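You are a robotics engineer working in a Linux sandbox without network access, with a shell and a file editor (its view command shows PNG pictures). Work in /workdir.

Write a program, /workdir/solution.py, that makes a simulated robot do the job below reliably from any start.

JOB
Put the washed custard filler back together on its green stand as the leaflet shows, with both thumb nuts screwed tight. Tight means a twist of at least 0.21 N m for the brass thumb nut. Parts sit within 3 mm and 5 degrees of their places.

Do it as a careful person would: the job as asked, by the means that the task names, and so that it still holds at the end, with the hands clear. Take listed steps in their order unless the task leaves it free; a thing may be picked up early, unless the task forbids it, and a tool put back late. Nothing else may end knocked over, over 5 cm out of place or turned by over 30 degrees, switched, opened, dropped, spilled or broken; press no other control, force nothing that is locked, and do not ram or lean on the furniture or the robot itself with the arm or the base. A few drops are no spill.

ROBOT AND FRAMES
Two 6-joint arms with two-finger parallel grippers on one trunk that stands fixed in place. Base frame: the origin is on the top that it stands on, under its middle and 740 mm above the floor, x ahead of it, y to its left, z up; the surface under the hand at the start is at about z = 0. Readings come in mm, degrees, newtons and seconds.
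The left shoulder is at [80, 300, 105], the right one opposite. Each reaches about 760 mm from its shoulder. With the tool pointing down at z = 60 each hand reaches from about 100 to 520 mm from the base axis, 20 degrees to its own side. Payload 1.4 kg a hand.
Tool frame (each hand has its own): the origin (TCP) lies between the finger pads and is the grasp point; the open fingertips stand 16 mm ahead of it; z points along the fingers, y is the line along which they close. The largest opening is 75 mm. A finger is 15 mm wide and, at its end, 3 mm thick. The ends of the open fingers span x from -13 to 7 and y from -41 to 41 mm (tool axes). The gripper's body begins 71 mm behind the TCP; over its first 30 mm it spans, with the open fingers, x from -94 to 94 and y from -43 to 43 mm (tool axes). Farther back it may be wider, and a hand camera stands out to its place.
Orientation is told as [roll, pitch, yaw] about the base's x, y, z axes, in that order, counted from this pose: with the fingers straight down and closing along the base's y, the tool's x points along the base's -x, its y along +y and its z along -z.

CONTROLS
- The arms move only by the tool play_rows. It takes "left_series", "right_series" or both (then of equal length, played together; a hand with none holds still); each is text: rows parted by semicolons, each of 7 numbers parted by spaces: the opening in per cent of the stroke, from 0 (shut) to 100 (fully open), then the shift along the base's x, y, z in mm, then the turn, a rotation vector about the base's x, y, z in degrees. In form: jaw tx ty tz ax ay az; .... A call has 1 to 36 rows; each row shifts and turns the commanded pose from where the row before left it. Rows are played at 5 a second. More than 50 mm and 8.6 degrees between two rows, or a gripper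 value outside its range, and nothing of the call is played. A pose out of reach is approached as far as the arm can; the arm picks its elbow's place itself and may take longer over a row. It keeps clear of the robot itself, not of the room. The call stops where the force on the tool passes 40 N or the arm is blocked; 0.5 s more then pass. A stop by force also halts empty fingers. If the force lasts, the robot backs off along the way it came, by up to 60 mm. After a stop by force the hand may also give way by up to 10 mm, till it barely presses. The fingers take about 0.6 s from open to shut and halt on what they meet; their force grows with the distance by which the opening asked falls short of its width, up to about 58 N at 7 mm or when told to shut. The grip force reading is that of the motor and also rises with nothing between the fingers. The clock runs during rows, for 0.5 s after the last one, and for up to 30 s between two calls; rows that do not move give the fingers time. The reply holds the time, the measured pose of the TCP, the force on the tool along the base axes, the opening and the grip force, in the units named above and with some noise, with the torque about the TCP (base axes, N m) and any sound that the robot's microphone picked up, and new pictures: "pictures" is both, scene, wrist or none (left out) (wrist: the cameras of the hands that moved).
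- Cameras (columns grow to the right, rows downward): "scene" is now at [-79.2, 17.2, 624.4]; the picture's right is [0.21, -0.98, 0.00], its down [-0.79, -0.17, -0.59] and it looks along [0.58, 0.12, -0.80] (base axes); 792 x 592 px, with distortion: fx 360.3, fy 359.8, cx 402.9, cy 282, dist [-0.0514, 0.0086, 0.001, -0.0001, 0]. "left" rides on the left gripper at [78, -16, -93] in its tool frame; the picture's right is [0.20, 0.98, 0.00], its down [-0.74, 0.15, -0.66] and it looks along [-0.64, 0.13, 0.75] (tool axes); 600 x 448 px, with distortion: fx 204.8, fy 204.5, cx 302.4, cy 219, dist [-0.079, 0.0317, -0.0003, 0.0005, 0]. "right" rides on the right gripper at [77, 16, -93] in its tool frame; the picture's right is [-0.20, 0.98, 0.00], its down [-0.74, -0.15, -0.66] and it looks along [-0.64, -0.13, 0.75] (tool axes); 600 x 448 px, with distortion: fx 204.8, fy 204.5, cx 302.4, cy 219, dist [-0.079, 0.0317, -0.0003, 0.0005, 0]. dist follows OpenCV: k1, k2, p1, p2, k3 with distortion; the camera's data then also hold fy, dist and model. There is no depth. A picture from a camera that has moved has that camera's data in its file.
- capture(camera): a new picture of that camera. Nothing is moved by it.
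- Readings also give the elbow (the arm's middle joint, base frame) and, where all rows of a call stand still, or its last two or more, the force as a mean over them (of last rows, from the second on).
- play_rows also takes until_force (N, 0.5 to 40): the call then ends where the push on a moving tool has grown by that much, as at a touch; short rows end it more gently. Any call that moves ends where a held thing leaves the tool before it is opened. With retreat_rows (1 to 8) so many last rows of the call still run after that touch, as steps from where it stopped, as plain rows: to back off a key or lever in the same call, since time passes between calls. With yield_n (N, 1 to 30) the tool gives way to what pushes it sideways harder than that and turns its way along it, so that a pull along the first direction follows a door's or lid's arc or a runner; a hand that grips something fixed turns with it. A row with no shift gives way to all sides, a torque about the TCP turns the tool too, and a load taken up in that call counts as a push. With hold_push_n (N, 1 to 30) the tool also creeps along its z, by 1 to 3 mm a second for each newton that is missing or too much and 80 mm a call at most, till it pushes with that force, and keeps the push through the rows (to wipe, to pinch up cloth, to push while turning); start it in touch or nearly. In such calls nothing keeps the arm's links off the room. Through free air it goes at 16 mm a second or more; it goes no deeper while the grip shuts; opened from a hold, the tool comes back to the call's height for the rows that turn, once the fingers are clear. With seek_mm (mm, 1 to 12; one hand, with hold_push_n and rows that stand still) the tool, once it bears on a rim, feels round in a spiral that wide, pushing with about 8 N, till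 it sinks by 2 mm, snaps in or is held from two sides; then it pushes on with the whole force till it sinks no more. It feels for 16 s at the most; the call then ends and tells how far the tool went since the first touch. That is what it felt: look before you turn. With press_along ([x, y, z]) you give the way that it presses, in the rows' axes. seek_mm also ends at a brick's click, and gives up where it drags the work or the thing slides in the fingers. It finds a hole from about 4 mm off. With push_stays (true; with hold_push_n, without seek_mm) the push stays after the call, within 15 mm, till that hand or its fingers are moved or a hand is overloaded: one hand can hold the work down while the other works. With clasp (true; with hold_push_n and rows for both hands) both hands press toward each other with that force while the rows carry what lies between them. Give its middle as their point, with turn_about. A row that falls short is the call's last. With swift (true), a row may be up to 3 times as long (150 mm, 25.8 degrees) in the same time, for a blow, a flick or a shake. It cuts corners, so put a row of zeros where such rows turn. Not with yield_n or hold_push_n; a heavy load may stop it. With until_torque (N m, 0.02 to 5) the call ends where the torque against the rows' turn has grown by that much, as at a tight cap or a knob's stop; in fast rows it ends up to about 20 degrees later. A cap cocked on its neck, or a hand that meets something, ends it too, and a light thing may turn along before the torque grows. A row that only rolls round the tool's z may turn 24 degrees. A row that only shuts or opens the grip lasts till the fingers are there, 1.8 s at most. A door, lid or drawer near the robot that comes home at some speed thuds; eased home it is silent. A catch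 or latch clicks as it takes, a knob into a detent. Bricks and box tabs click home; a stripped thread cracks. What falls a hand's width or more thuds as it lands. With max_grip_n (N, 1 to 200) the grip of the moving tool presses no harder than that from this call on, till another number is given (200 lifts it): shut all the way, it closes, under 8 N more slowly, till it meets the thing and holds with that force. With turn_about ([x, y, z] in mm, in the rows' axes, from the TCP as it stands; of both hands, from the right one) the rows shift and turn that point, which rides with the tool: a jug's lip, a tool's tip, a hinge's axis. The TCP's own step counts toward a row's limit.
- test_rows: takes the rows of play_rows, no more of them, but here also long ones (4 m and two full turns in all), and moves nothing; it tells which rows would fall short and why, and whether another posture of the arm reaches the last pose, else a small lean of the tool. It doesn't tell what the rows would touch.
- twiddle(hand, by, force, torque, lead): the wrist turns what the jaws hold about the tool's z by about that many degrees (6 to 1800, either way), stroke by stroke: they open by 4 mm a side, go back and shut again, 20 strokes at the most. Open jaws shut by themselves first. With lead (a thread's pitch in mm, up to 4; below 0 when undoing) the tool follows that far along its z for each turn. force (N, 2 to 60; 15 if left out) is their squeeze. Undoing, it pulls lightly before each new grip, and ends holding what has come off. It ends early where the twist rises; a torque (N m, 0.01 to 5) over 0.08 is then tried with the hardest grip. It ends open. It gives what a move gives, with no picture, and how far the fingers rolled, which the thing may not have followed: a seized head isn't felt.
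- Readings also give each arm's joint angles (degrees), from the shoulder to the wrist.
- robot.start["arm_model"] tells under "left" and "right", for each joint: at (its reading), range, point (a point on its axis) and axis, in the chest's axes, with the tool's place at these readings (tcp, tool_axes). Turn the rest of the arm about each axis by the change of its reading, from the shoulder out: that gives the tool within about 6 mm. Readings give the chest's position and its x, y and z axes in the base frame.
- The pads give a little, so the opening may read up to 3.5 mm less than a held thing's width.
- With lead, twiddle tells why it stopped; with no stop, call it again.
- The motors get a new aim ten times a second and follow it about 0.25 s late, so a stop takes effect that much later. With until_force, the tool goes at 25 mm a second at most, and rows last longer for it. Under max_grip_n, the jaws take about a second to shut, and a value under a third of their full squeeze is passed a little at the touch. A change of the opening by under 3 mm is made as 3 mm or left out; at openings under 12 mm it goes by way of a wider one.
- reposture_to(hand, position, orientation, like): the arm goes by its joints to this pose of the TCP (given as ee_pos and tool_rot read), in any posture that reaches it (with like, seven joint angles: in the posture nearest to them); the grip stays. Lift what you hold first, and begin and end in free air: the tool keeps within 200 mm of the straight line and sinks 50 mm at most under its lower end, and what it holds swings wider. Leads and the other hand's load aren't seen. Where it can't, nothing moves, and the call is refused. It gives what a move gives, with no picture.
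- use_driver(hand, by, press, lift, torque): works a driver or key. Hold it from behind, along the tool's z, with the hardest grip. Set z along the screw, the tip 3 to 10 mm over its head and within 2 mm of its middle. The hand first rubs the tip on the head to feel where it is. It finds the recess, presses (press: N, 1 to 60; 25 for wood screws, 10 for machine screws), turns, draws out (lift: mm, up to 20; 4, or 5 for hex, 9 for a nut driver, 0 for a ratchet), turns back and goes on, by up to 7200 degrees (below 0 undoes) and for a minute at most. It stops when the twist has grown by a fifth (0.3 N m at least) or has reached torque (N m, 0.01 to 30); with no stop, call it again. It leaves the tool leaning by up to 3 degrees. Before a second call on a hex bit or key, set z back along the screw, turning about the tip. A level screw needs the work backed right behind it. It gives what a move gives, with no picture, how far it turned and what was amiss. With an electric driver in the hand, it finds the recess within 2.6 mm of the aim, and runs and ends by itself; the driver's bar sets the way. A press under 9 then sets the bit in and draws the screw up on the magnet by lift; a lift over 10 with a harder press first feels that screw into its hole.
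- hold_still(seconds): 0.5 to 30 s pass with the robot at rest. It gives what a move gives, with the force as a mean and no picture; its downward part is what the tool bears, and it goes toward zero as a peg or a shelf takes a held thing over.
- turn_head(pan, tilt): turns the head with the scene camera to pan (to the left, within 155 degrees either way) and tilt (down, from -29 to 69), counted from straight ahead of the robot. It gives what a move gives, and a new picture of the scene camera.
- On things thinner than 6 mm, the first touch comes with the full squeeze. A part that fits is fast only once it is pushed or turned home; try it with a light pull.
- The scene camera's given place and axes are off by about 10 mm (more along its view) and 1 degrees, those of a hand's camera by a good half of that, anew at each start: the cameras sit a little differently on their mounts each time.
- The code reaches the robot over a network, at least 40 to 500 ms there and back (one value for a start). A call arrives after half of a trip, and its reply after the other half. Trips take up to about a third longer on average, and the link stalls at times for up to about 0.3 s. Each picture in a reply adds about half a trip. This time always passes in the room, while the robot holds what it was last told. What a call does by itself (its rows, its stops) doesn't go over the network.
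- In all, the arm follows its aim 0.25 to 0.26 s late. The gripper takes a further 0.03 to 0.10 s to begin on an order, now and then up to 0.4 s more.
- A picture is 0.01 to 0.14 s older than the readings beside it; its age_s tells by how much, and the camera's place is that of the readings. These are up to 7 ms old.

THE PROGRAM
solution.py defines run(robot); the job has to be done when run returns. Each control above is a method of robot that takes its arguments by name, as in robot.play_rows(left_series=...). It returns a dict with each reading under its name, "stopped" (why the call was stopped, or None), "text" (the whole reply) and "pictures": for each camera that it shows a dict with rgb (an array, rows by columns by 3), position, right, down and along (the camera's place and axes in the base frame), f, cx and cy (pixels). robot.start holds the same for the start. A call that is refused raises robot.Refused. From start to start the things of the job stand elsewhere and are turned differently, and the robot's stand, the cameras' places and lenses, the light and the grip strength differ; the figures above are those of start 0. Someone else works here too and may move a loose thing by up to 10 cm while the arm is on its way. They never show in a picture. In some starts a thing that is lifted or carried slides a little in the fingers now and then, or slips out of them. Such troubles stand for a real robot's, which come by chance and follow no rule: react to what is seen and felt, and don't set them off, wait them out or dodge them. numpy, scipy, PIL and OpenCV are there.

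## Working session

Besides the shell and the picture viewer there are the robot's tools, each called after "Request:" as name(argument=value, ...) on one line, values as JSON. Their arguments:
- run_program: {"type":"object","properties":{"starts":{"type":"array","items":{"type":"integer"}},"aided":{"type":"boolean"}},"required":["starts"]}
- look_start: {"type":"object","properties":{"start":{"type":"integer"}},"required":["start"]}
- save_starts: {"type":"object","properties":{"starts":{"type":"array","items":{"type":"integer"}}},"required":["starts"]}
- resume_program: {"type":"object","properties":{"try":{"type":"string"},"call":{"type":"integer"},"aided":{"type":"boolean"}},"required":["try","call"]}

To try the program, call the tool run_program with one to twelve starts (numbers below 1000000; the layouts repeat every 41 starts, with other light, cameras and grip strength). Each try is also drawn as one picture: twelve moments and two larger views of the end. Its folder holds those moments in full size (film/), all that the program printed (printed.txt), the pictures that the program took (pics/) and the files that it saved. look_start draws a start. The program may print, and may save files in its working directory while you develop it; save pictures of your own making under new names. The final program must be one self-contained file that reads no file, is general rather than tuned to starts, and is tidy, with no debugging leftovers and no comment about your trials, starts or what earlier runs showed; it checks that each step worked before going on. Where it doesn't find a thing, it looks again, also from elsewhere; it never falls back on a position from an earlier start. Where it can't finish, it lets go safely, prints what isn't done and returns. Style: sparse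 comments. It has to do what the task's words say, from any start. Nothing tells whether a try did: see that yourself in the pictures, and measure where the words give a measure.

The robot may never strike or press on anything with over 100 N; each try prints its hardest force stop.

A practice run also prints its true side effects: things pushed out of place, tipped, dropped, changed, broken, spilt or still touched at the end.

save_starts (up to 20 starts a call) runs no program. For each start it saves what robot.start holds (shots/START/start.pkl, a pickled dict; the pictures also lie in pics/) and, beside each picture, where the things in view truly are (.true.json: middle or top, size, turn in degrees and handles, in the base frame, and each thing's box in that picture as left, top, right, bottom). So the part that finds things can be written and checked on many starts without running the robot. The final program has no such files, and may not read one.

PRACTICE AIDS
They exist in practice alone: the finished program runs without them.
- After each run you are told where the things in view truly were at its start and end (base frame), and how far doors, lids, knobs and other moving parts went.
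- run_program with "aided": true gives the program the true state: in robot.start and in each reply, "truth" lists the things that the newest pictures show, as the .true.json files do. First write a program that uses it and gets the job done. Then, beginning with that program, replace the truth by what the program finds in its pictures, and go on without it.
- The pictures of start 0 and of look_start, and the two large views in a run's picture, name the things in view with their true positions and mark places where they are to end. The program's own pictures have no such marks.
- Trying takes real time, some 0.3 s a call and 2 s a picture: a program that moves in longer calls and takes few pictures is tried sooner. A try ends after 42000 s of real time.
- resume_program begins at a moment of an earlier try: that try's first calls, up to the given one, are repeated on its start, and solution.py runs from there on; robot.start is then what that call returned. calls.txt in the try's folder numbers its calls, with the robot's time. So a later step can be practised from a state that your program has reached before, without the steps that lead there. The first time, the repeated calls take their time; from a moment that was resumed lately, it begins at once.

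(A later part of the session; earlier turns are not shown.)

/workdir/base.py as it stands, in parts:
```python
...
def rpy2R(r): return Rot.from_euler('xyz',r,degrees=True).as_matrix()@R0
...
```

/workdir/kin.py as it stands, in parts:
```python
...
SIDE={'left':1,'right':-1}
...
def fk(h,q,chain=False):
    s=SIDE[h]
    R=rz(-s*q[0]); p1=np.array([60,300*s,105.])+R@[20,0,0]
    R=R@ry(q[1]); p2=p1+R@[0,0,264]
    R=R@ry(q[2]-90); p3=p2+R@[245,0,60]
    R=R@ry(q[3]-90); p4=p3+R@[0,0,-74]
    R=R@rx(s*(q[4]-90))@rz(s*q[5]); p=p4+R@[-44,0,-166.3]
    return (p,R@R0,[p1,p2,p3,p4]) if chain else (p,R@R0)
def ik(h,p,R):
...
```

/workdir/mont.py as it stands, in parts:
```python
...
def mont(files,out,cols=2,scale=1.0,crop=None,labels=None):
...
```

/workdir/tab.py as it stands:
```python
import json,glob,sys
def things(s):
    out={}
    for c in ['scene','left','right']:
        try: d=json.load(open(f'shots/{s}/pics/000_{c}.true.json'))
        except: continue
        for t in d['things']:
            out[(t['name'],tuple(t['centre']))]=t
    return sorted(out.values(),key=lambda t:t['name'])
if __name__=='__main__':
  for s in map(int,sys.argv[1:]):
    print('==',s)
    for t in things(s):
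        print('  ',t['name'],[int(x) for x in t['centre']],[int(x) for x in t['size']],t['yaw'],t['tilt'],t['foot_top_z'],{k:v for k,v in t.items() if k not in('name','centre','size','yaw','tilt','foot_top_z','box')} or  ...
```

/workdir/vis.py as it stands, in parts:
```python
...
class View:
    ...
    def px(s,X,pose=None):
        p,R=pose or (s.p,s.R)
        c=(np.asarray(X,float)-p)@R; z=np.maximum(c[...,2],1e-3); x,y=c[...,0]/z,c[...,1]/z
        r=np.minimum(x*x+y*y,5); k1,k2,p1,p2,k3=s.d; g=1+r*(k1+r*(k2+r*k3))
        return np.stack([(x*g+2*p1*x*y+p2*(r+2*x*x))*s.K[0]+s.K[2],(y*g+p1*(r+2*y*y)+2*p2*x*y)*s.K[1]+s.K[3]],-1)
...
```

View /tmp/a.png

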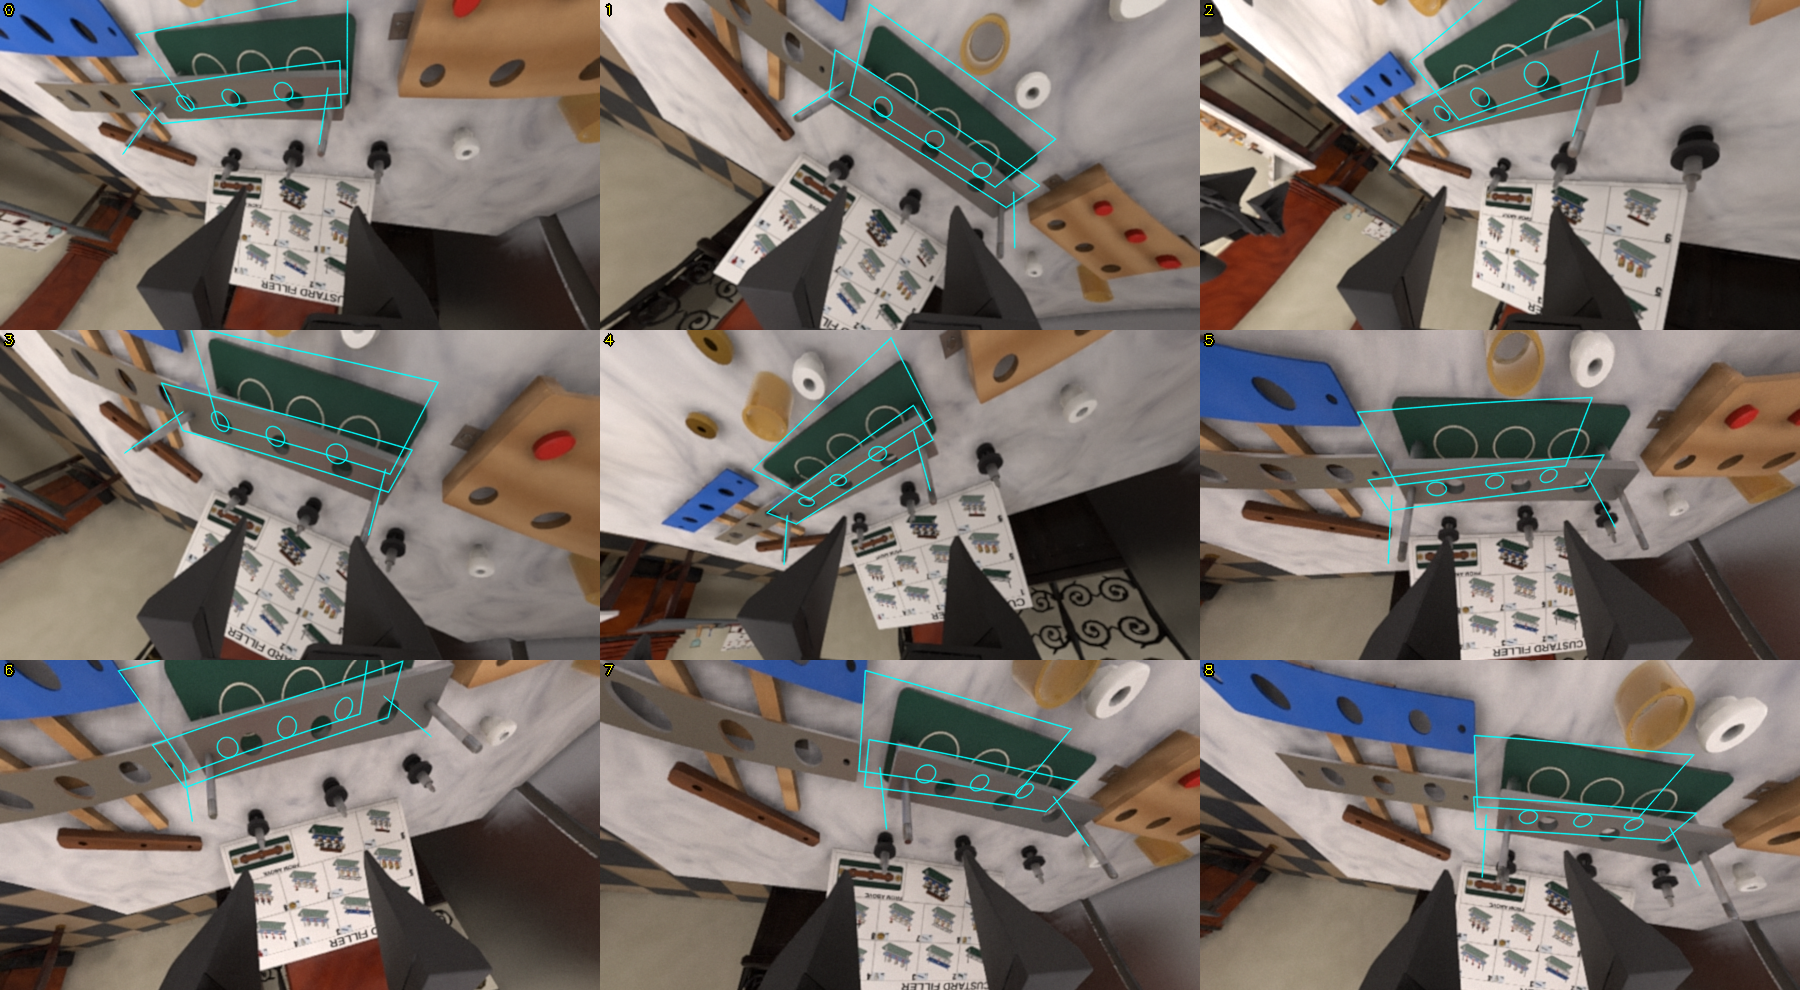

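```bash
cd /workdir; cat > sfm.py <<'E'
import pickle,sys
from vis import *; from kin import *
from scipy.optimize import least_squares
from scipy.sparse import lil_matrix
np.set_printoptions(precision=2,suppress=True,linewidth=170)
run=sys.argv[1]
L=[l for l in pickle.load(open(run+'/log.pkl','rb')) if l['pictures']]
V=[];meta=[]
for l in L:
    for h,p in l['pictures'].items():
        if h=='scene': continue
        V.append(View(p)); meta.append((h,np.delete(l[h+'_joint angles'],2),l))
mask={}
for h in SIDE:
    st=np.array([v.rgb.mean(2) for v,m in zip(V,meta) if m[0]==h]); m=(st.std(0)<14)&(st.mean(0)<80)
    mask[h]=(cv2.dilate(m.astype(np.uint8),np.ones((13,13)))==0).astype(np.uint8)
sift=cv2.SIFT_create(3000,contrastThreshold=0.012)
F=[]
for v,m in zip(V,meta):
    g=cv2.resize(cv2.cvtColor(v.rgb,cv2.COLOR_RGB2GRAY),None,fx=2,fy=2,interpolation=cv2.INTER_CUBIC)
    k,d=sift.detectAndCompute(g,cv2.resize(mask[m[0]],None,fx=2,fy=2))
    u=(np.array([x.pt for x in k])-.25+.5)/2-.5
    Km=np.array([[v.K[0],0,v.K[2]],[0,v.K[1],v.K[3]],[0,0,1]])
    n=cv2.undistortPointsIter(u[:,None],Km,v.d,None,None,(3,30,1e-6))[:,0]
    d=np.sqrt(d/d.sum(1,keepdims=True))
    F.append((u,n,d))
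par={}
def find(a):
    while par.setdefault(a,a)!=a: a=par[a]
    return a
bf=cv2.BFMatcher()
for i in range(len(V)):
  for j in range(i):
    if V[i].R[:,2]@V[j].R[:,2]<0.6: continue
    M=[a for a,b in bf.knnMatch(F[i][2],F[j][2],k=2) if a.distance<.72*b.distance]
    if len(M)<20: continue
    a=np.array([m.queryIdx for m in M]);b=np.array([m.trainIdx for m in M])
    E,inl=cv2.findEssentialMat(F[i][1][a],F[j][1][b],np.eye(3),cv2.RANSAC,.999,.7/205)
    if inl is None or inl.sum()<20: continue
    for x,y in zip(a[inl[:,0]>0],b[inl[:,0]>0]): par[find((i,x))]=find((j,y))
T={}
for a in list(par): T.setdefault(find(a),[]).append(a)
T=[t for t in T.values() if len(t)>=4 and len(set(a[0] for a in t))==len(t)]
print(len(T),'tracks',np.bincount([a[0] for t in T for a in t]))
pickle.dump((V,meta,F,T),open('/tmp/sfm.pkl','wb'))
E
time python3 sfm.py runs/007_start0
cat > ba.py <<'E'
import pickle
from vis import *; from kin import *
import scipy.sparse as sp, scipy.sparse.linalg as sl
np.set_printoptions(precision=2,suppress=True,linewidth=170)
V,meta,F,T=pickle.load(open('/tmp/sfm.pkl','rb'))
ci=np.array([a[0] for t in T for a in t]);pi=np.array([k for k,t in enumerate(T) for a in t]);ob=np.array([F[a[0]][1][a[1]] for t in T for a in t])
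P=np.array([v.p for v in V]);R=np.array([v.R for v in V])
def tri():
    d=np.einsum('nij,nj->ni',R[ci],np.c_[ob,np.ones(len(ob))]);d/=np.linalg.norm(d,axis=1,keepdims=True)
    A=np.eye(3)-d[:,:,None]*d[:,None];AA=np.zeros((len(T),3,3));b=np.zeros((len(T),3));dm=np.zeros((len(T),3))
    np.add.at(AA,pi,A);np.add.at(b,pi,np.einsum('nij,nj->ni',A,P[ci]));np.add.at(dm,pi,P[ci]+d*400)
    dm/=np.bincount(pi)[:,None]
    return np.linalg.solve(AA+.02*np.eye(3),(b+.02*dm)[...,None])[...,0]
X=tri();nc=len(V);P0=P.copy();R0_=R.copy()
for it in range(80):
    c=np.einsum('nji,nj->ni',R[ci],X[pi]-P[ci]);z=np.maximum(c[:,2],20);r=(c[:,:2]/z[:,None]-ob)*205
    e=np.linalg.norm(r,axis=1);s=max(.5,20*.88**it);w=1/np.sqrt(1+(e/s)**2)*(c[:,2]>20)/max(1,s/2)
    D=np.zeros((len(c),2,3));D[:,0,0]=D[:,1,1]=205/z;D[:,:,2]=-205*c[:,:2]/z[:,None]**2
    JX=D@R[ci].transpose(0,2,1);Jr=np.cross(JX,(X[pi]-P[ci])[:,None,:])
    J=np.concatenate([-JX,Jr,JX],2)*w[:,None,None]
    cols=np.c_[ci[:,None]*6+np.arange(6),nc*6+pi[:,None]*3+np.arange(3)]
    Jm=sp.csr_matrix((J.ravel(),(np.repeat(np.arange(2*len(c)),9),np.repeat(cols,2,0).ravel())),(2*len(c),nc*6+3*len(T)))
    pw=np.r_[np.tile([1/30**2]*3+[1/.3**2]*3,nc),np.full(3*len(T),1e-6)]
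    cur=np.r_[np.c_[P-P0,Rot.from_matrix(R@R0_.transpose(0,2,1)).as_rotvec()].ravel(),np.zeros(3*len(T))]
    dx=-sl.spsolve((Jm.T@Jm+sp.diags(pw)).tocsc(),Jm.T@(r*w[:,None]).ravel()+pw*cur)
    d=dx[:nc*6].reshape(-1,6);P+=d[:,:3];R=Rot.from_rotvec(d[:,3:]).as_matrix()@R;X+=np.clip(dx[nc*6:].reshape(-1,3),-300,300)
print('median',np.median(e),(e<1).mean())
pickle.dump((P,R,X),open('/tmp/ba.pkl','wb'))
for i in range(0,nc,2): print(meta[i][0],meta[i][1],P[i]-P0[i],Rot.from_matrix(R[i]@R0_[i].T).as_rotvec(degrees=True),((ci==i)&(e<1)).sum())
E
time python3 ba.py
```

```text
1554 tracks [380 227 259 277 369 298 264 350 302 329 234 378 179 230 349 319 205 390 177 301 341 372 342 358 296 334 293 307 308 352 377 334  91 314 307 318 257 360 302 280 294 239
 211 413]
median 0.26621879586141683 0.8408110766437165
left [27.  -9.3 83.3 80.8 89.   6.5] [-1.57 -2.04  7.54] [-2.2   0.76  0.41] 314
left [46.7  2.1 82.7 78.9 98.6 73.6] [-3.71  0.14  9.15] [-1.41  0.98  0.82] 209
left [48.4 -1.5 83.8 72.6 98.8 60.4] [-7.    1.57  8.52] [-1.56  1.46  0.02] 321
left [ 53.8   2.4  83.8  71.2 100.6  57. ] [-5.63  3.84  7.36] [-1.23  1.51  0.44] 207
left [27.3  0.5 80.8 78.9 91.3 20.1] [-3.33 -3.59 10.09] [-2.05  0.61  0.45] 247
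left [ 20.8  -4.7  90.7  68.2  66.5 -13.7] [-1.6  -0.73  9.96] [-1.64  1.9  -0.04] 197
left [32.3 22.3 61.3 77.5 79.5 34.6] [-6.65 -1.36 13.48] [-1.22  1.5   0.38] 148
left [34.1  1.7 77.  81.2 92.7 10. ] [-4.17 -2.2   7.84] [-1.73  0.9   0.53] 300
left [39.1 -9.8 87.5 72.4 73.  -4.2] [-2.36  5.02  7.25] [-0.78  2.15  0.1 ] 181
left [ 29.2 -20.9 100.5  71.1  68.8  -9.4] [0.32 3.24 8.04] [-1.31  2.04 -0.27] 141
left [ 45.8 -14.9  91.9  79.  104.7  -2.4] [-2.36  0.76  3.54] [-2.04  0.92  0.13] 286
right [54.1 16.5 67.2 70.  89.3 32.8] [ 7.34 -2.58 -8.47] [-6.11 -0.83 -1.83] 287
right [ 62.6  12.1  72.6  73.8 103.5  47.7] [ 11.76  -3.24 -10.92] [-6.29 -1.04 -1.72] 249
right [44.5 -6.7 86.  69.4 94.8 33.2] [  1.27   2.24 -10.98] [-5.8   0.23 -2.07] 248
right [39.6  9.  74.7 66.1 82.4 26.3] [-0.3  -0.05 -8.09] [-5.37  0.27 -1.71] 252
right [ 62.7  13.7  62.5  82.5 105.1  70.1] [ 12.03  -3.08 -15.89] [-6.15 -1.07 -1.67] 314
right [ 31.9  10.5  75.4  72.6  61.2 -24.6] [-5.34  1.28 -1.41] [-4.73  0.06 -1.7 ] 78
right [44.5  5.9 74.8 78.4 94.7 19.6] [ 0.05  0.67 -5.29] [-5.57  0.4  -1.43] 255
right [40.4 12.  71.1 71.5 73.8  4. ] [-1.18  0.26 -4.24] [-5.42 -0.21 -1.82] 221
right [46.2 10.3 69.7 75.9 88.6 39.2] [ 2.67 -0.15 -9.8 ] [-5.78 -0.02 -1.51] 250
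right [42.8  9.3 67.6 82.  81.4  8.6] [-1.29  0.92 -4.91] [-5.47 -0.18 -1.45] 243
right [32.4 12.9 70.9 79.9 72.7  2.2] [-4.54  2.17 -2.36] [-4.89  0.5  -1.25] 183
real	1m2.213s
user	0m52.150s
sys	0m2.552s

real	1m14.859s
user	1m3.974s
sys	0m2.984s
```

```bash
cd /workdir; cat > fitkin.py <<'E'
import pickle
from vis import *; from kin import *
from scipy.optimize import least_squares
np.set_printoptions(precision=2,suppress=True,linewidth=170)
V,meta,F,T=pickle.load(open('/tmp/sfm.pkl','rb'));P,R,X=pickle.load(open('/tmp/ba.pkl','rb'))
from base import rpy2R
np.set_printoptions(precision=2,suppress=True,linewidth=170)
rv=lambda a:Rot.from_rotvec(a,degrees=True).as_matrix()
mount={};Q=[];DQ=[]
for h in SIDE:
    a=[(rpy2R(m[2][h+'_tool_rot']),np.array(m[2][h+'_ee_pos']),v) for v,m in zip(V,meta) if m[0]==h]
    cp=np.array([Rt.T@(v.p-p) for Rt,p,v in a]);cr=Rot.from_matrix([Rt.T@v.R for Rt,p,v in a])
    print(h,cp.mean(0),cp.std(0),(cr*cr.mean().inv()).as_rotvec(degrees=True).std(0));mount[h]=(cp.mean(0),cr.mean().as_matrix())
for v,m in zip(V,meta):
    h=m[0];Rt=v.R@mount[h][1].T;q=ik(h,v.p-Rt@mount[h][0],Rt);Q.append(q);DQ.append(ik(h,*m[2]['cmd'][h])-q)
def res(x,use):
    out=[];G=rv(x[3:6]);pr=[]
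    for i,(v,m) in enumerate(zip(V,meta)):
        h=m[0];y=x[7:].reshape(2,-1)[int(h=='right')]*use
        p,Rt,ch=fk(h,Q[i],True); rad=[np.hypot(c[0]-60,c[1]-300*SIDE[h]) for c in ch+[p]]
        tq=np.array([0,(rad[1]-20+rad[2]-20+rad[3]-20)/600,(rad[2]+rad[3]-2*rad[1])/500,(rad[3]-rad[2]+rad[4]-rad[2])/200,np.cos(np.radians(Q[i][4])),0])
        q=Q[i]+y[:6]+y[12:18]*np.clip(DQ[i]/[.35,1,1.4,.9,.65,.85],-1,1)+y[18:24]*tq+y[30:36]*(Q[i]-[40,5,80,75,90,20])/50
        p,Rt=fk(h,q);B=rv(y[27:30]);o=np.array([60,300*SIDE[h],0]);p=B@(p-o)+o+y[24:27];Rt=B@Rt
        pc=p+Rt@(mount[h][0]+y[6:9]);Rc=Rt@rv(y[9:12])@mount[h][1]
        Pm=(G@(P[i]-[315,50,200]))*(1+x[6])+[315,50,200]+x[:3]
        out.append(np.r_[Pm-pc,4*Rot.from_matrix(G@R[i]@Rc.T).as_rotvec(degrees=True)])
    return np.array(out)
sg=np.r_[[3]*6,[4]*3,[2]*3,[1]*6,[1]*6,[3]*3,[1]*3,[1]*6]
for name,idx in [('off',range(6)),('off+cam',range(12)),('+backlash',range(18)),('+flex',range(24)),('+base',range(30)),('+gain',range(36))]:
    use=np.zeros(36);use[list(idx)]=1
    s=least_squares(lambda x:np.r_[res(x,use).ravel(),.4*x[7:]/np.r_[sg,sg]],np.zeros(79),loss='soft_l1',max_nfev=8)
    r=res(s.x,use);print(name,'rms mm / deg',r[:,:3].std(0),r[:,3:].std(0)/4,'glob',s.x[:7])
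    for y in s.x[7:].reshape(2,-1): print('   ',y[:len(idx)])
E
time python3 fitkin.py
```

```text
left [ 76.43 -16.4  -94.5 ] [0.14 0.18 0.14] [0.02 0.03 0.03]
right [ 77.9   15.76 -94.08] [0.14 0.19 0.15] [0.04 0.03 0.03]
off rms mm / deg [1.67 2.06 1.64] [0.22 0.21 0.22] glob [-0.05 -1.15 -1.86  0.51  0.44  1.7   0.03]
    [ 0.58 -0.3  -1.8   2.76 -0.77  3.09]
    [-0.53  0.98  0.45  2.49  2.94 -1.76]
off+cam rms mm / deg [2.29 1.85 2.  ] [0.31 0.26 0.37] glob [ 0.09 -0.05 -0.59  0.39 -0.21  0.72  0.02]
    [ 0.62 -0.6  -0.94  1.4  -0.94  1.2  -0.06 -0.09 -0.64 -0.17  0.12 -1.  ]
    [-0.26  0.67  1.17  1.31  2.15 -0.58 -0.07  0.13  0.15  1.64 -0.19 -0.88]
+backlash rms mm / deg [1.11 1.56 1.51] [0.24 0.14 0.2 ] glob [-0.19 -0.43 -1.13  0.2   0.14  1.36  0.02]
    [ 0.74 -0.24 -1.3   1.91 -1.1   1.58  0.18 -0.1  -1.15 -0.16 -0.21 -1.43 -0.15  0.06  0.22  0.07 -0.08 -0.09]
    [-0.6   0.75  0.8   1.86  2.62 -0.61 -0.39  0.21  0.15  1.07  0.16 -1.17 -0.45 -0.07  0.04 -0.01  0.02 -0.27]
+flex rms mm / deg [1.12 1.51 1.55] [0.2  0.14 0.2 ] glob [-0.16 -0.41 -1.1   0.3   0.17  1.3   0.02]
    [ 0.75 -0.31 -1.3   1.68 -1.14  1.48  0.19 -0.04 -1.08 -0.23 -0.27 -1.45 -0.14  0.03  0.18  0.15 -0.08 -0.08  0.    0.22 -0.23  0.95  0.02  0.  ]
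    [-0.62  0.51  0.49  1.59  2.56 -0.59 -0.35  0.21  0.14  1.06  0.19 -1.13 -0.42 -0.07  0.07  0.01 -0.   -0.27  0.    0.14  0.4   0.44 -0.2   0.  ]
+base rms mm / deg [1.25 1.61 1.72] [0.23 0.19 0.36] glob [-0.18 -0.04 -0.55  0.2  -0.55  0.56  0.02]
    [ 0.39 -0.08 -0.64  0.98 -0.86  0.97  0.    0.08 -0.5  -0.06 -0.08 -1.14 -0.11  0.02  0.19  0.07 -0.05 -0.04  0.    0.15 -0.2   0.66 -0.03 -0.    0.05  0.03  0.45 -0.45
 -0.57 -0.38]
    [-0.64  0.05  0.64  1.29  1.77 -0.94 -0.16 -0.05  0.06  0.96  0.04 -0.89 -0.44 -0.07 -0.06  0.07  0.1  -0.04  0.   -0.14  0.59  0.48 -0.26  0.    0.13  0.    0.1  -1.18
 -0.67 -0.63]
+gain rms mm / deg [0.78 1.39 1.45] [0.19 0.14 0.3 ] glob [-0.34 -0.15 -0.68  0.07 -0.4   1.    0.02]
    [ 0.32  0.03 -0.68  1.07 -1.04  1.16  0.1   0.09 -0.63  0.03 -0.14 -1.37 -0.19 -0.01  0.19  0.09 -0.06 -0.09  0.    0.24 -0.21  0.77 -0.01  0.    0.13  0.08  0.5  -0.38
 -0.76 -0.31  0.52  0.14 -0.39 -0.47  0.01  0.26]
    [-0.75  0.05  0.57  1.59  1.96 -0.85 -0.16 -0.06  0.05  0.79  0.09 -0.77 -0.14 -0.04  0.01 -0.03 -0.08 -0.3   0.   -0.2   0.49  0.54 -0.17 -0.    0.21  0.07  0.18 -1.27
 -0.64 -0.74 -0.58 -0.26 -0.15  0.19  0.19 -0.39]
real	0m36.790s
user	0m36.196s
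sys	0m0.238s
```

```bash
cd /workdir; python3 - <<'E'
s=open('fitkin.py').read()
s=s.replace("""    s=least_squares(lambda x:np.r_[res(x,use).ravel(),.4*x[7:]/np.r_[sg,sg]],np.zeros(79),loss='soft_l1',max_nfev=8)
""","""    f=lambda x:np.r_[res(x,use).ravel(),.4*x[7:]/np.r_[sg,sg]]
    class s: x=np.zeros(79)
    for it in range(3):
        r=f(s.x);J=np.array([(f(s.x+1e-4*e)-r)/1e-4 for e in np.eye(79)]).T;w=1/np.sqrt(1+(r/1.5)**2) if it else np.ones(len(r));w[-72:]=1
        s.x=s.x-np.linalg.lstsq(J*w[:,None],r*w,rcond=None)[0]
""").replace("linewidth=170","linewidth=250")
open('fitkin.py','w').write(s)
E
time python3 fitkin.py
```

```text
left [ 76.43 -16.4  -94.5 ] [0.14 0.18 0.14] [0.02 0.03 0.03]
right [ 77.9   15.76 -94.08] [0.14 0.19 0.15] [0.04 0.03 0.03]
off rms mm / deg [1.05 1.44 0.82] [0.13 0.26 0.16] glob [ -4.01 -13.    -6.85  -0.61   1.77   1.01   0.03]
    [ 1.49  0.48 -1.12  1.55 -2.25  4.03]
    [-1.31  0.21  1.65  3.87  2.67 -1.8 ]
off+cam rms mm / deg [0.54 0.4  0.26] [0.1  0.12 0.14] glob [-5.37 -7.79 -7.03 -0.61  1.96  1.46  0.03]
    [ 0.67  0.71 -0.66  0.91 -2.46  2.74  5.64 -1.16 -6.63 -0.05  0.13 -1.01]
    [-1.04  0.44  0.52  4.12  2.32 -1.34  1.36  0.32  2.37  0.53  0.62 -0.67]
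+backlash rms mm / deg [0.34 0.27 0.24] [0.07 0.08 0.08] glob [-5.67 -7.39 -7.8  -0.59  2.1   1.48  0.03]
    [ 0.64  0.72 -0.51  0.89 -2.56  2.72  5.38 -1.01 -6.38 -0.03  0.09 -1.06 -0.18 -0.04 -0.04 -0.04 -0.13 -0.13]
    [-0.98  0.71  0.48  4.1   2.2  -1.36  1.33  0.11  2.2   0.5   0.46 -0.57 -0.22 -0.04 -0.05 -0.07 -0.15 -0.09]
+flex rms mm / deg [0.33 0.25 0.21] [0.04 0.05 0.08] glob [-6.18 -7.26 -9.75 -0.62  2.19  1.5   0.03]
    [ 0.63  0.37 -0.15  0.56 -2.55  2.75  5.53 -1.03 -5.88  0.05  0.1  -1.08 -0.17 -0.06 -0.06 -0.04 -0.09 -0.13  0.    0.21  0.16  0.14  0.41  0.  ]
    [-0.94  0.58  0.72  3.95  2.15 -1.35  1.58  0.09  3.27  0.45  0.31 -0.54 -0.23 -0.06 -0.06 -0.07 -0.1  -0.08 -0.    0.17 -0.07  0.34  0.72  0.  ]
+base rms mm / deg [0.31 0.24 0.18] [0.04 0.04 0.07] glob [-6.55 -5.68 -8.97 -0.6   2.04  1.74  0.03]
    [ 0.35  0.42 -0.06  0.56 -2.59  2.77  5.42 -1.01 -5.61  0.05  0.14 -1.09 -0.18 -0.06 -0.07 -0.05 -0.1  -0.13 -0.    0.21  0.18  0.14  0.48 -0.   -0.09  0.34  0.34 -0.05 -0.33 -0.04]
    [-0.61  0.21  0.59  3.96  2.24 -1.34  1.5   0.11  2.44  0.44  0.27 -0.55 -0.22 -0.06 -0.04 -0.07 -0.08 -0.08 -0.    0.16 -0.1   0.3   0.44 -0.    0.09 -0.34 -0.34 -0.35  0.32 -0.07]
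+gain rms mm / deg [0.31 0.24 0.18] [0.04 0.04 0.07] glob [-6.93 -5.93 -8.19 -0.61  2.01  1.73  0.03]
    [ 0.34  0.22 -0.06  0.67 -2.61  2.76  5.17 -0.96 -5.81  0.06  0.13 -1.09 -0.18 -0.06 -0.07 -0.05 -0.1  -0.12 -0.    0.27  0.18  0.    0.16  0.   -0.08 -0.16  0.26  0.02 -0.3  -0.04 -0.02 -0.2  -0.18 -0.23 -0.26 -0.05]
    [-0.59  0.06  0.47  4.04  2.25 -1.35  1.    0.05  2.35  0.43  0.22 -0.56 -0.2  -0.06 -0.02 -0.07 -0.09 -0.11 -0.    0.24  0.1   0.22  0.25 -0.    0.08  0.16 -0.26 -0.33  0.29 -0.07 -0.1  -0.27 -0.28 -0.16 -0.22  0.09]
real	0m15.359s
user	0m15.434s
sys	0m0.194s
```

```bash
cd /workdir; cat >> fitkin.py <<'E'
    if name=='+flex':
        x=s.x;G=rv(x[3:6])
        for i,v in enumerate(V): v.p=(G@(P[i]-[315,50,200]))*(1+x[6])+[315,50,200]+x[:3]; v.R=G@R[i]
        pickle.dump((V,meta),open('views0.pkl','wb'));break
E
python3 fitkin.py >/dev/null; cat > crop.py <<'E'
from vis import *
def virt(v,X,half,size=300):
    """undistorted view centred on X, upright, spanning +-half mm"""
    X=np.array(X,float);d=X-v.p;D=np.linalg.norm(d);d/=D;r=np.cross(d,[0,0,1]);r/=np.linalg.norm(r);dn=np.cross(d,r)
    g=(np.arange(size)-(size-1)/2)/size*2*half
    P=X+g[None,:,None]*r+g[:,None,None]*dn
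    u=v.px(P).astype(np.float32)
    im=cv2.remap(v.rgb,u[...,0],u[...,1],cv2.INTER_CUBIC)
    return View(dict(rgb=im,position=v.p,right=r,down=dn,along=d,f=D*size/2/half,cx=(size-1)/2,cy=(size-1)/2))
def best(V,X,n,margin=25):
    o=[]
    for i,v in enumerate(V):
        u=v.px(X);d=np.array(X)-v.p
        if d@v.R[:,2]>30 and margin<u[0]<600-margin and margin<u[1]<(215 if 130<u[0]<480 else 420): o.append((d@v.R[:,2],i))
    return [i for _,i in sorted(o)[:n]]
E
python3 - <<'E'
import pickle
from crop import *; from mont import mont
V,meta=pickle.load(open('views0.pkl','rb'))
ims=[]
for X,hf in [([209,99,26],40),([208,32,31],50),([461,91,44],55),([181,-77,9],25),([245,280,45],30),([315,172,130],55)]:
    for i in best(V,X,12)[::3]: ims.append(virt(V[i],X,hf,260).rgb[...,::-1])
mont(ims,'/tmp/a.png',8,.9)
E
```

```text
(no output)
```

View /tmp/a.png

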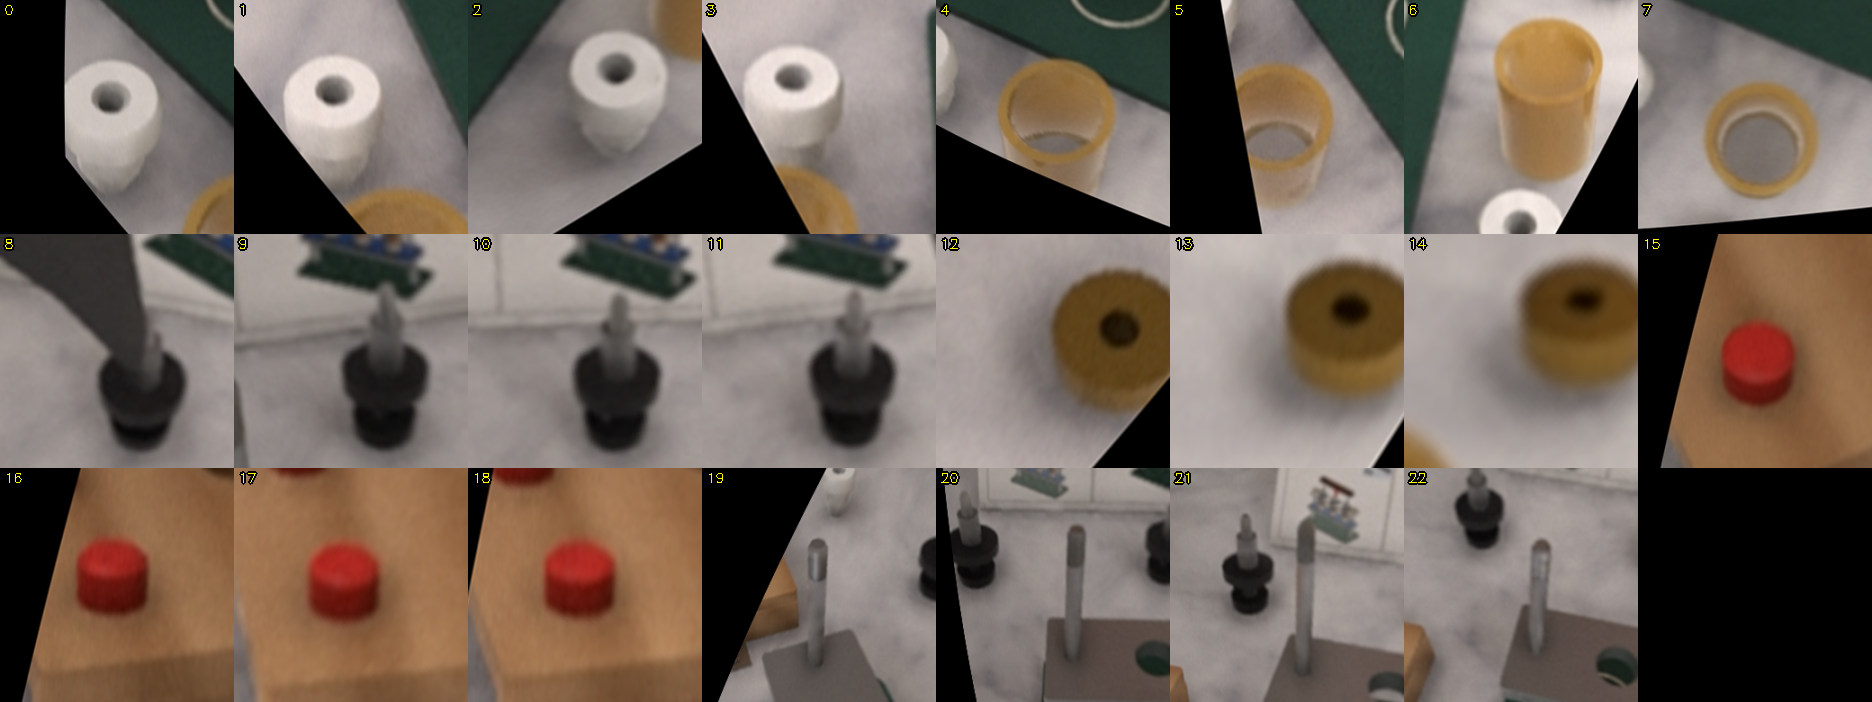

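```bash
cd /workdir
cat > geo.py <<'E'
import numpy as np, cv2
from scipy.spatial.transform import Rotation as Rot
from scipy.spatial import ConvexHull

def T(p=(0,0,0),R=None):
    M=np.eye(4); M[:3,3]=p
    if R is not None: M[:3,:3]=R
    return M
def inv(M): return T(-M[:3,:3].T@M[:3,3],M[:3,:3].T)
def app(M,X): return np.asarray(X,float)@M[:3,:3].T+M[:3,3]
def exp(d): return T(d[:3],Rot.from_rotvec(d[3:],degrees=True).as_matrix())
def log(M): return np.r_[M[:3,3],Rot.from_matrix(M[:3,:3]).as_rotvec(degrees=True)]

def ring(r,z,y=0,x=0,step=2.5):
    a=np.arange(n:=max(12,int(2*np.pi*r/step)))*2*np.pi/n
    return np.c_[x+r*np.cos(a),y+r*np.sin(a),z+0*a],np.c_[-np.sin(a),np.cos(a),0*a]
def line(a,b,step=4,n=None):
    a,b=np.array(a,float),np.array(b,float); L=np.linalg.norm(b-a); n=n or max(1,int(L/step))
    return a+(b-a)*((np.arange(n)+.5)/n)[:,None],np.tile((b-a)/L,(n,1))

class View:
    def __init__(s,pic,pose=None):
        s.rgb=np.asarray(pic['rgb'])
        s.given=T(pic['position'],Rot.from_matrix(np.array([pic['right'],pic['down'],pic['along']]).T).as_matrix())
        s.T=s.given if pose is None else pose
        s.K=np.array([pic['f'],pic.get('fy',pic['f']),pic['cx'],pic['cy']]); s.d=np.array(pic.get('dist',[0]*5),float)
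        s.img=cv2.GaussianBlur(s.rgb.astype(np.float32),(0,0),.6)
    def pix(s,c):
        z=np.maximum(c[...,2],1e-3); x,y=c[...,0]/z,c[...,1]/z
        r=np.minimum(x*x+y*y,5); k1,k2,p1,p2,k3=s.d; g=1+r*(k1+r*(k2+r*k3))
        return np.stack([(x*g+2*p1*x*y+p2*(r+2*x*x))*s.K[0]+s.K[2],(y*g+p1*(r+2*y*y)+2*p2*x*y)*s.K[1]+s.K[3]],-1)
    def px(s,X): return s.pix(app(inv(s.T),X))
    def inside(s,u,m=3):
        h,w=s.rgb.shape[:2]; return (u[...,0]>m)&(u[...,0]<w-1-m)&(u[...,1]>m)&(u[...,1]<h-1-m)
def sample(img,u):
    u=u.astype(np.float32); return cv2.remap(img,u[...,0],u[...,1],cv2.INTER_LINEAR,borderMode=cv2.BORDER_REPLICATE)
def edges(v,u,n,w):
    t=np.arange(-w-1,w+1.01,.5); tg=n[:,::-1]*[1,-1]
    U=u[:,None]+t[None,:,None]*n[:,None]
    I=sum(sample(v.img,U+k*tg[:,None]) for k in(-1,0,1))/3
    g=np.linalg.norm(I[:,2:]-I[:,:-2],axis=2); a,b,c=g[:,:-2],g[:,1:-1],g[:,2:]
    pos=t[2:-2]+.25*(a-c)/np.minimum(a-2*b+c,-1e-6)
    sc=((b>=a)&(b>c))*b/(b+8)*np.exp(-.5*(t[2:-2]/(.7*w))**2)
    k=sc.argmax(1); i=np.arange(len(u))
    return np.where(sc[i,k]>0,pos[i,k],0),b[i,k]*(sc[i,k]>0)
def cone(r0,z0,r1,z1,eye,y=0,n=None):
    k=(r1-r0)/(z1-z0); e=eye-[0,y,0]; c=(r0+k*(e[2]-z0))/np.hypot(*e[:2]); out=[]
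    for sg in(-1,1):
        a=np.arctan2(e[1],e[0])+sg*np.arccos(np.clip(c,-1,1)); d=np.array([np.cos(a),np.sin(a),0])
        out.append(line(d*r0+[0,y,z0],d*r1+[0,y,z1],2,n))
    return out
def hit_cone(X,e,r0,z0,r1,z1,y=0):
    X=X-[0,y,0]; D=e-[0,y,0]-X; dz=np.where(abs(D[:,2])<1e-6,1e-6,D[:,2])
    ta,tb=(z0+.1-X[:,2])/dz,(z1-.1-X[:,2])/dz; lo=np.maximum(np.minimum(ta,tb),0); hi=np.minimum(np.maximum(ta,tb),1)
    k=(r1-r0)/(z1-z0); r=r0-.15+k*(X[:,2]-z0)
    A=D[:,0]**2+D[:,1]**2-(k*dz)**2; B=X[:,0]*D[:,0]+X[:,1]*D[:,1]-r*k*dz; C=X[:,0]**2+X[:,1]**2-r*r
    f=lambda t:(A*t+2*B)*t+C
    return (lo<hi)&(np.minimum(np.minimum(f(lo),f(hi)),f(np.clip(-B/np.maximum(A,1e-9),lo,hi)))<0)
def hit_box(X,e,lo,hi):
    D=e-X; D=np.where(abs(D)<1e-6,1e-6,D); a,b=(np.array(lo)+.15-X)/D,(np.array(hi)-.15-X)/D
    return np.maximum(np.minimum(a,b).max(1),0)<np.minimum(np.maximum(a,b).min(1),1)
def dots(v,X,scale=2,im=None,col=(255,255,0)):
    if im is None: im=cv2.resize(v.rgb[...,::-1],None,fx=scale,fy=scale,interpolation=cv2.INTER_CUBIC)
    for u in (v.px(X)+.5)*scale-.5:
        if 0<=u[0]<im.shape[1]-1 and 0<=u[1]<im.shape[0]-1: im[int(round(u[1])),int(round(u[0]))]=col
    return im
E
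cat > g1.py <<'E'
import pickle,vis
from geo import *; from mont import mont
from scipy.optimize import least_squares
np.set_printoptions(precision=2,suppress=True,linewidth=200)
V0,meta=pickle.load(open('views0.pkl','rb'))
V=[View(m[2]['pictures'][m[0]],T(v.p,v.R)) for v,m in zip(V0,meta)]
names=['sw','sl','sz','st','hr','hp','bw','bl','bz','sp','sr','top','cr','pr']
g0=np.array([28,138,84,10,12,70,55,140,8,122,4.5,160,27,9.])
def model(g,eye):
    sw,sl,sz,st,hr,hp,bw,bl,bz,sp,sr,top,cr,pr=g; C=[]
    for z in(sz,sz-st):
        for s in(-1,1): C+=[line([s*sw,-sl+4,z],[s*sw,sl-4,z],n=50),line([-sw+4,s*sl,z],[sw-4,s*sl,z],n=12)]
    for z in(bz,0):
        for s in(-1,1): C+=[line([s*bw,-bl+14,z],[s*bw,bl-14,z],n=50),line([-bw+14,s*bl,z],[bw-14,s*bl,z],n=20)]
    for y in(-hp,0,hp): C+=[ring(hr,sz,y,step=hr*.2618-1e-6)]
    for y in(-sp,sp): C+=cone(sr,sz+2,sr,top,eye,y,20)+cone(pr,bz+2,pr,sz-st-2,eye,y,15)
    X=np.vstack([c[0] for c in C]);D=np.vstack([c[1] for c in C])
    hid=hit_box(X,eye,[-sw,-sl,sz-st],[sw,sl,sz])|hit_box(X,eye,[-bw,-bl,0],[bw,bl,bz])
    for y in(-sp,sp): hid|=hit_cone(X,eye,sr,sz,sr,168,y)|hit_cone(X,eye,pr,bz,pr,sz-st,y)
    return X,D,~hid
def pose(v,x):
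    G=exp(x[:6]);M=v.T.copy();M[:3,3]=(M[:3,3]-[315,50,84])*(1+x[6]/100);return T([0,0,84])@G@M
if __name__=='__main__':
    x=np.r_[np.zeros(7),g0];x[:3]=[0,0,0]
    ims=[]
    for i in(3,12,20,30,36,41):
        v=V[i];v.T=pose(v,x);X,D,ok=model(g0,v.T[:3,3]);ims.append(dots(v,X[ok],1.5)[:400])
    mont(ims,'/tmp/a.png',2,1)
E
python3 g1.py
```

```text
(no output)
```

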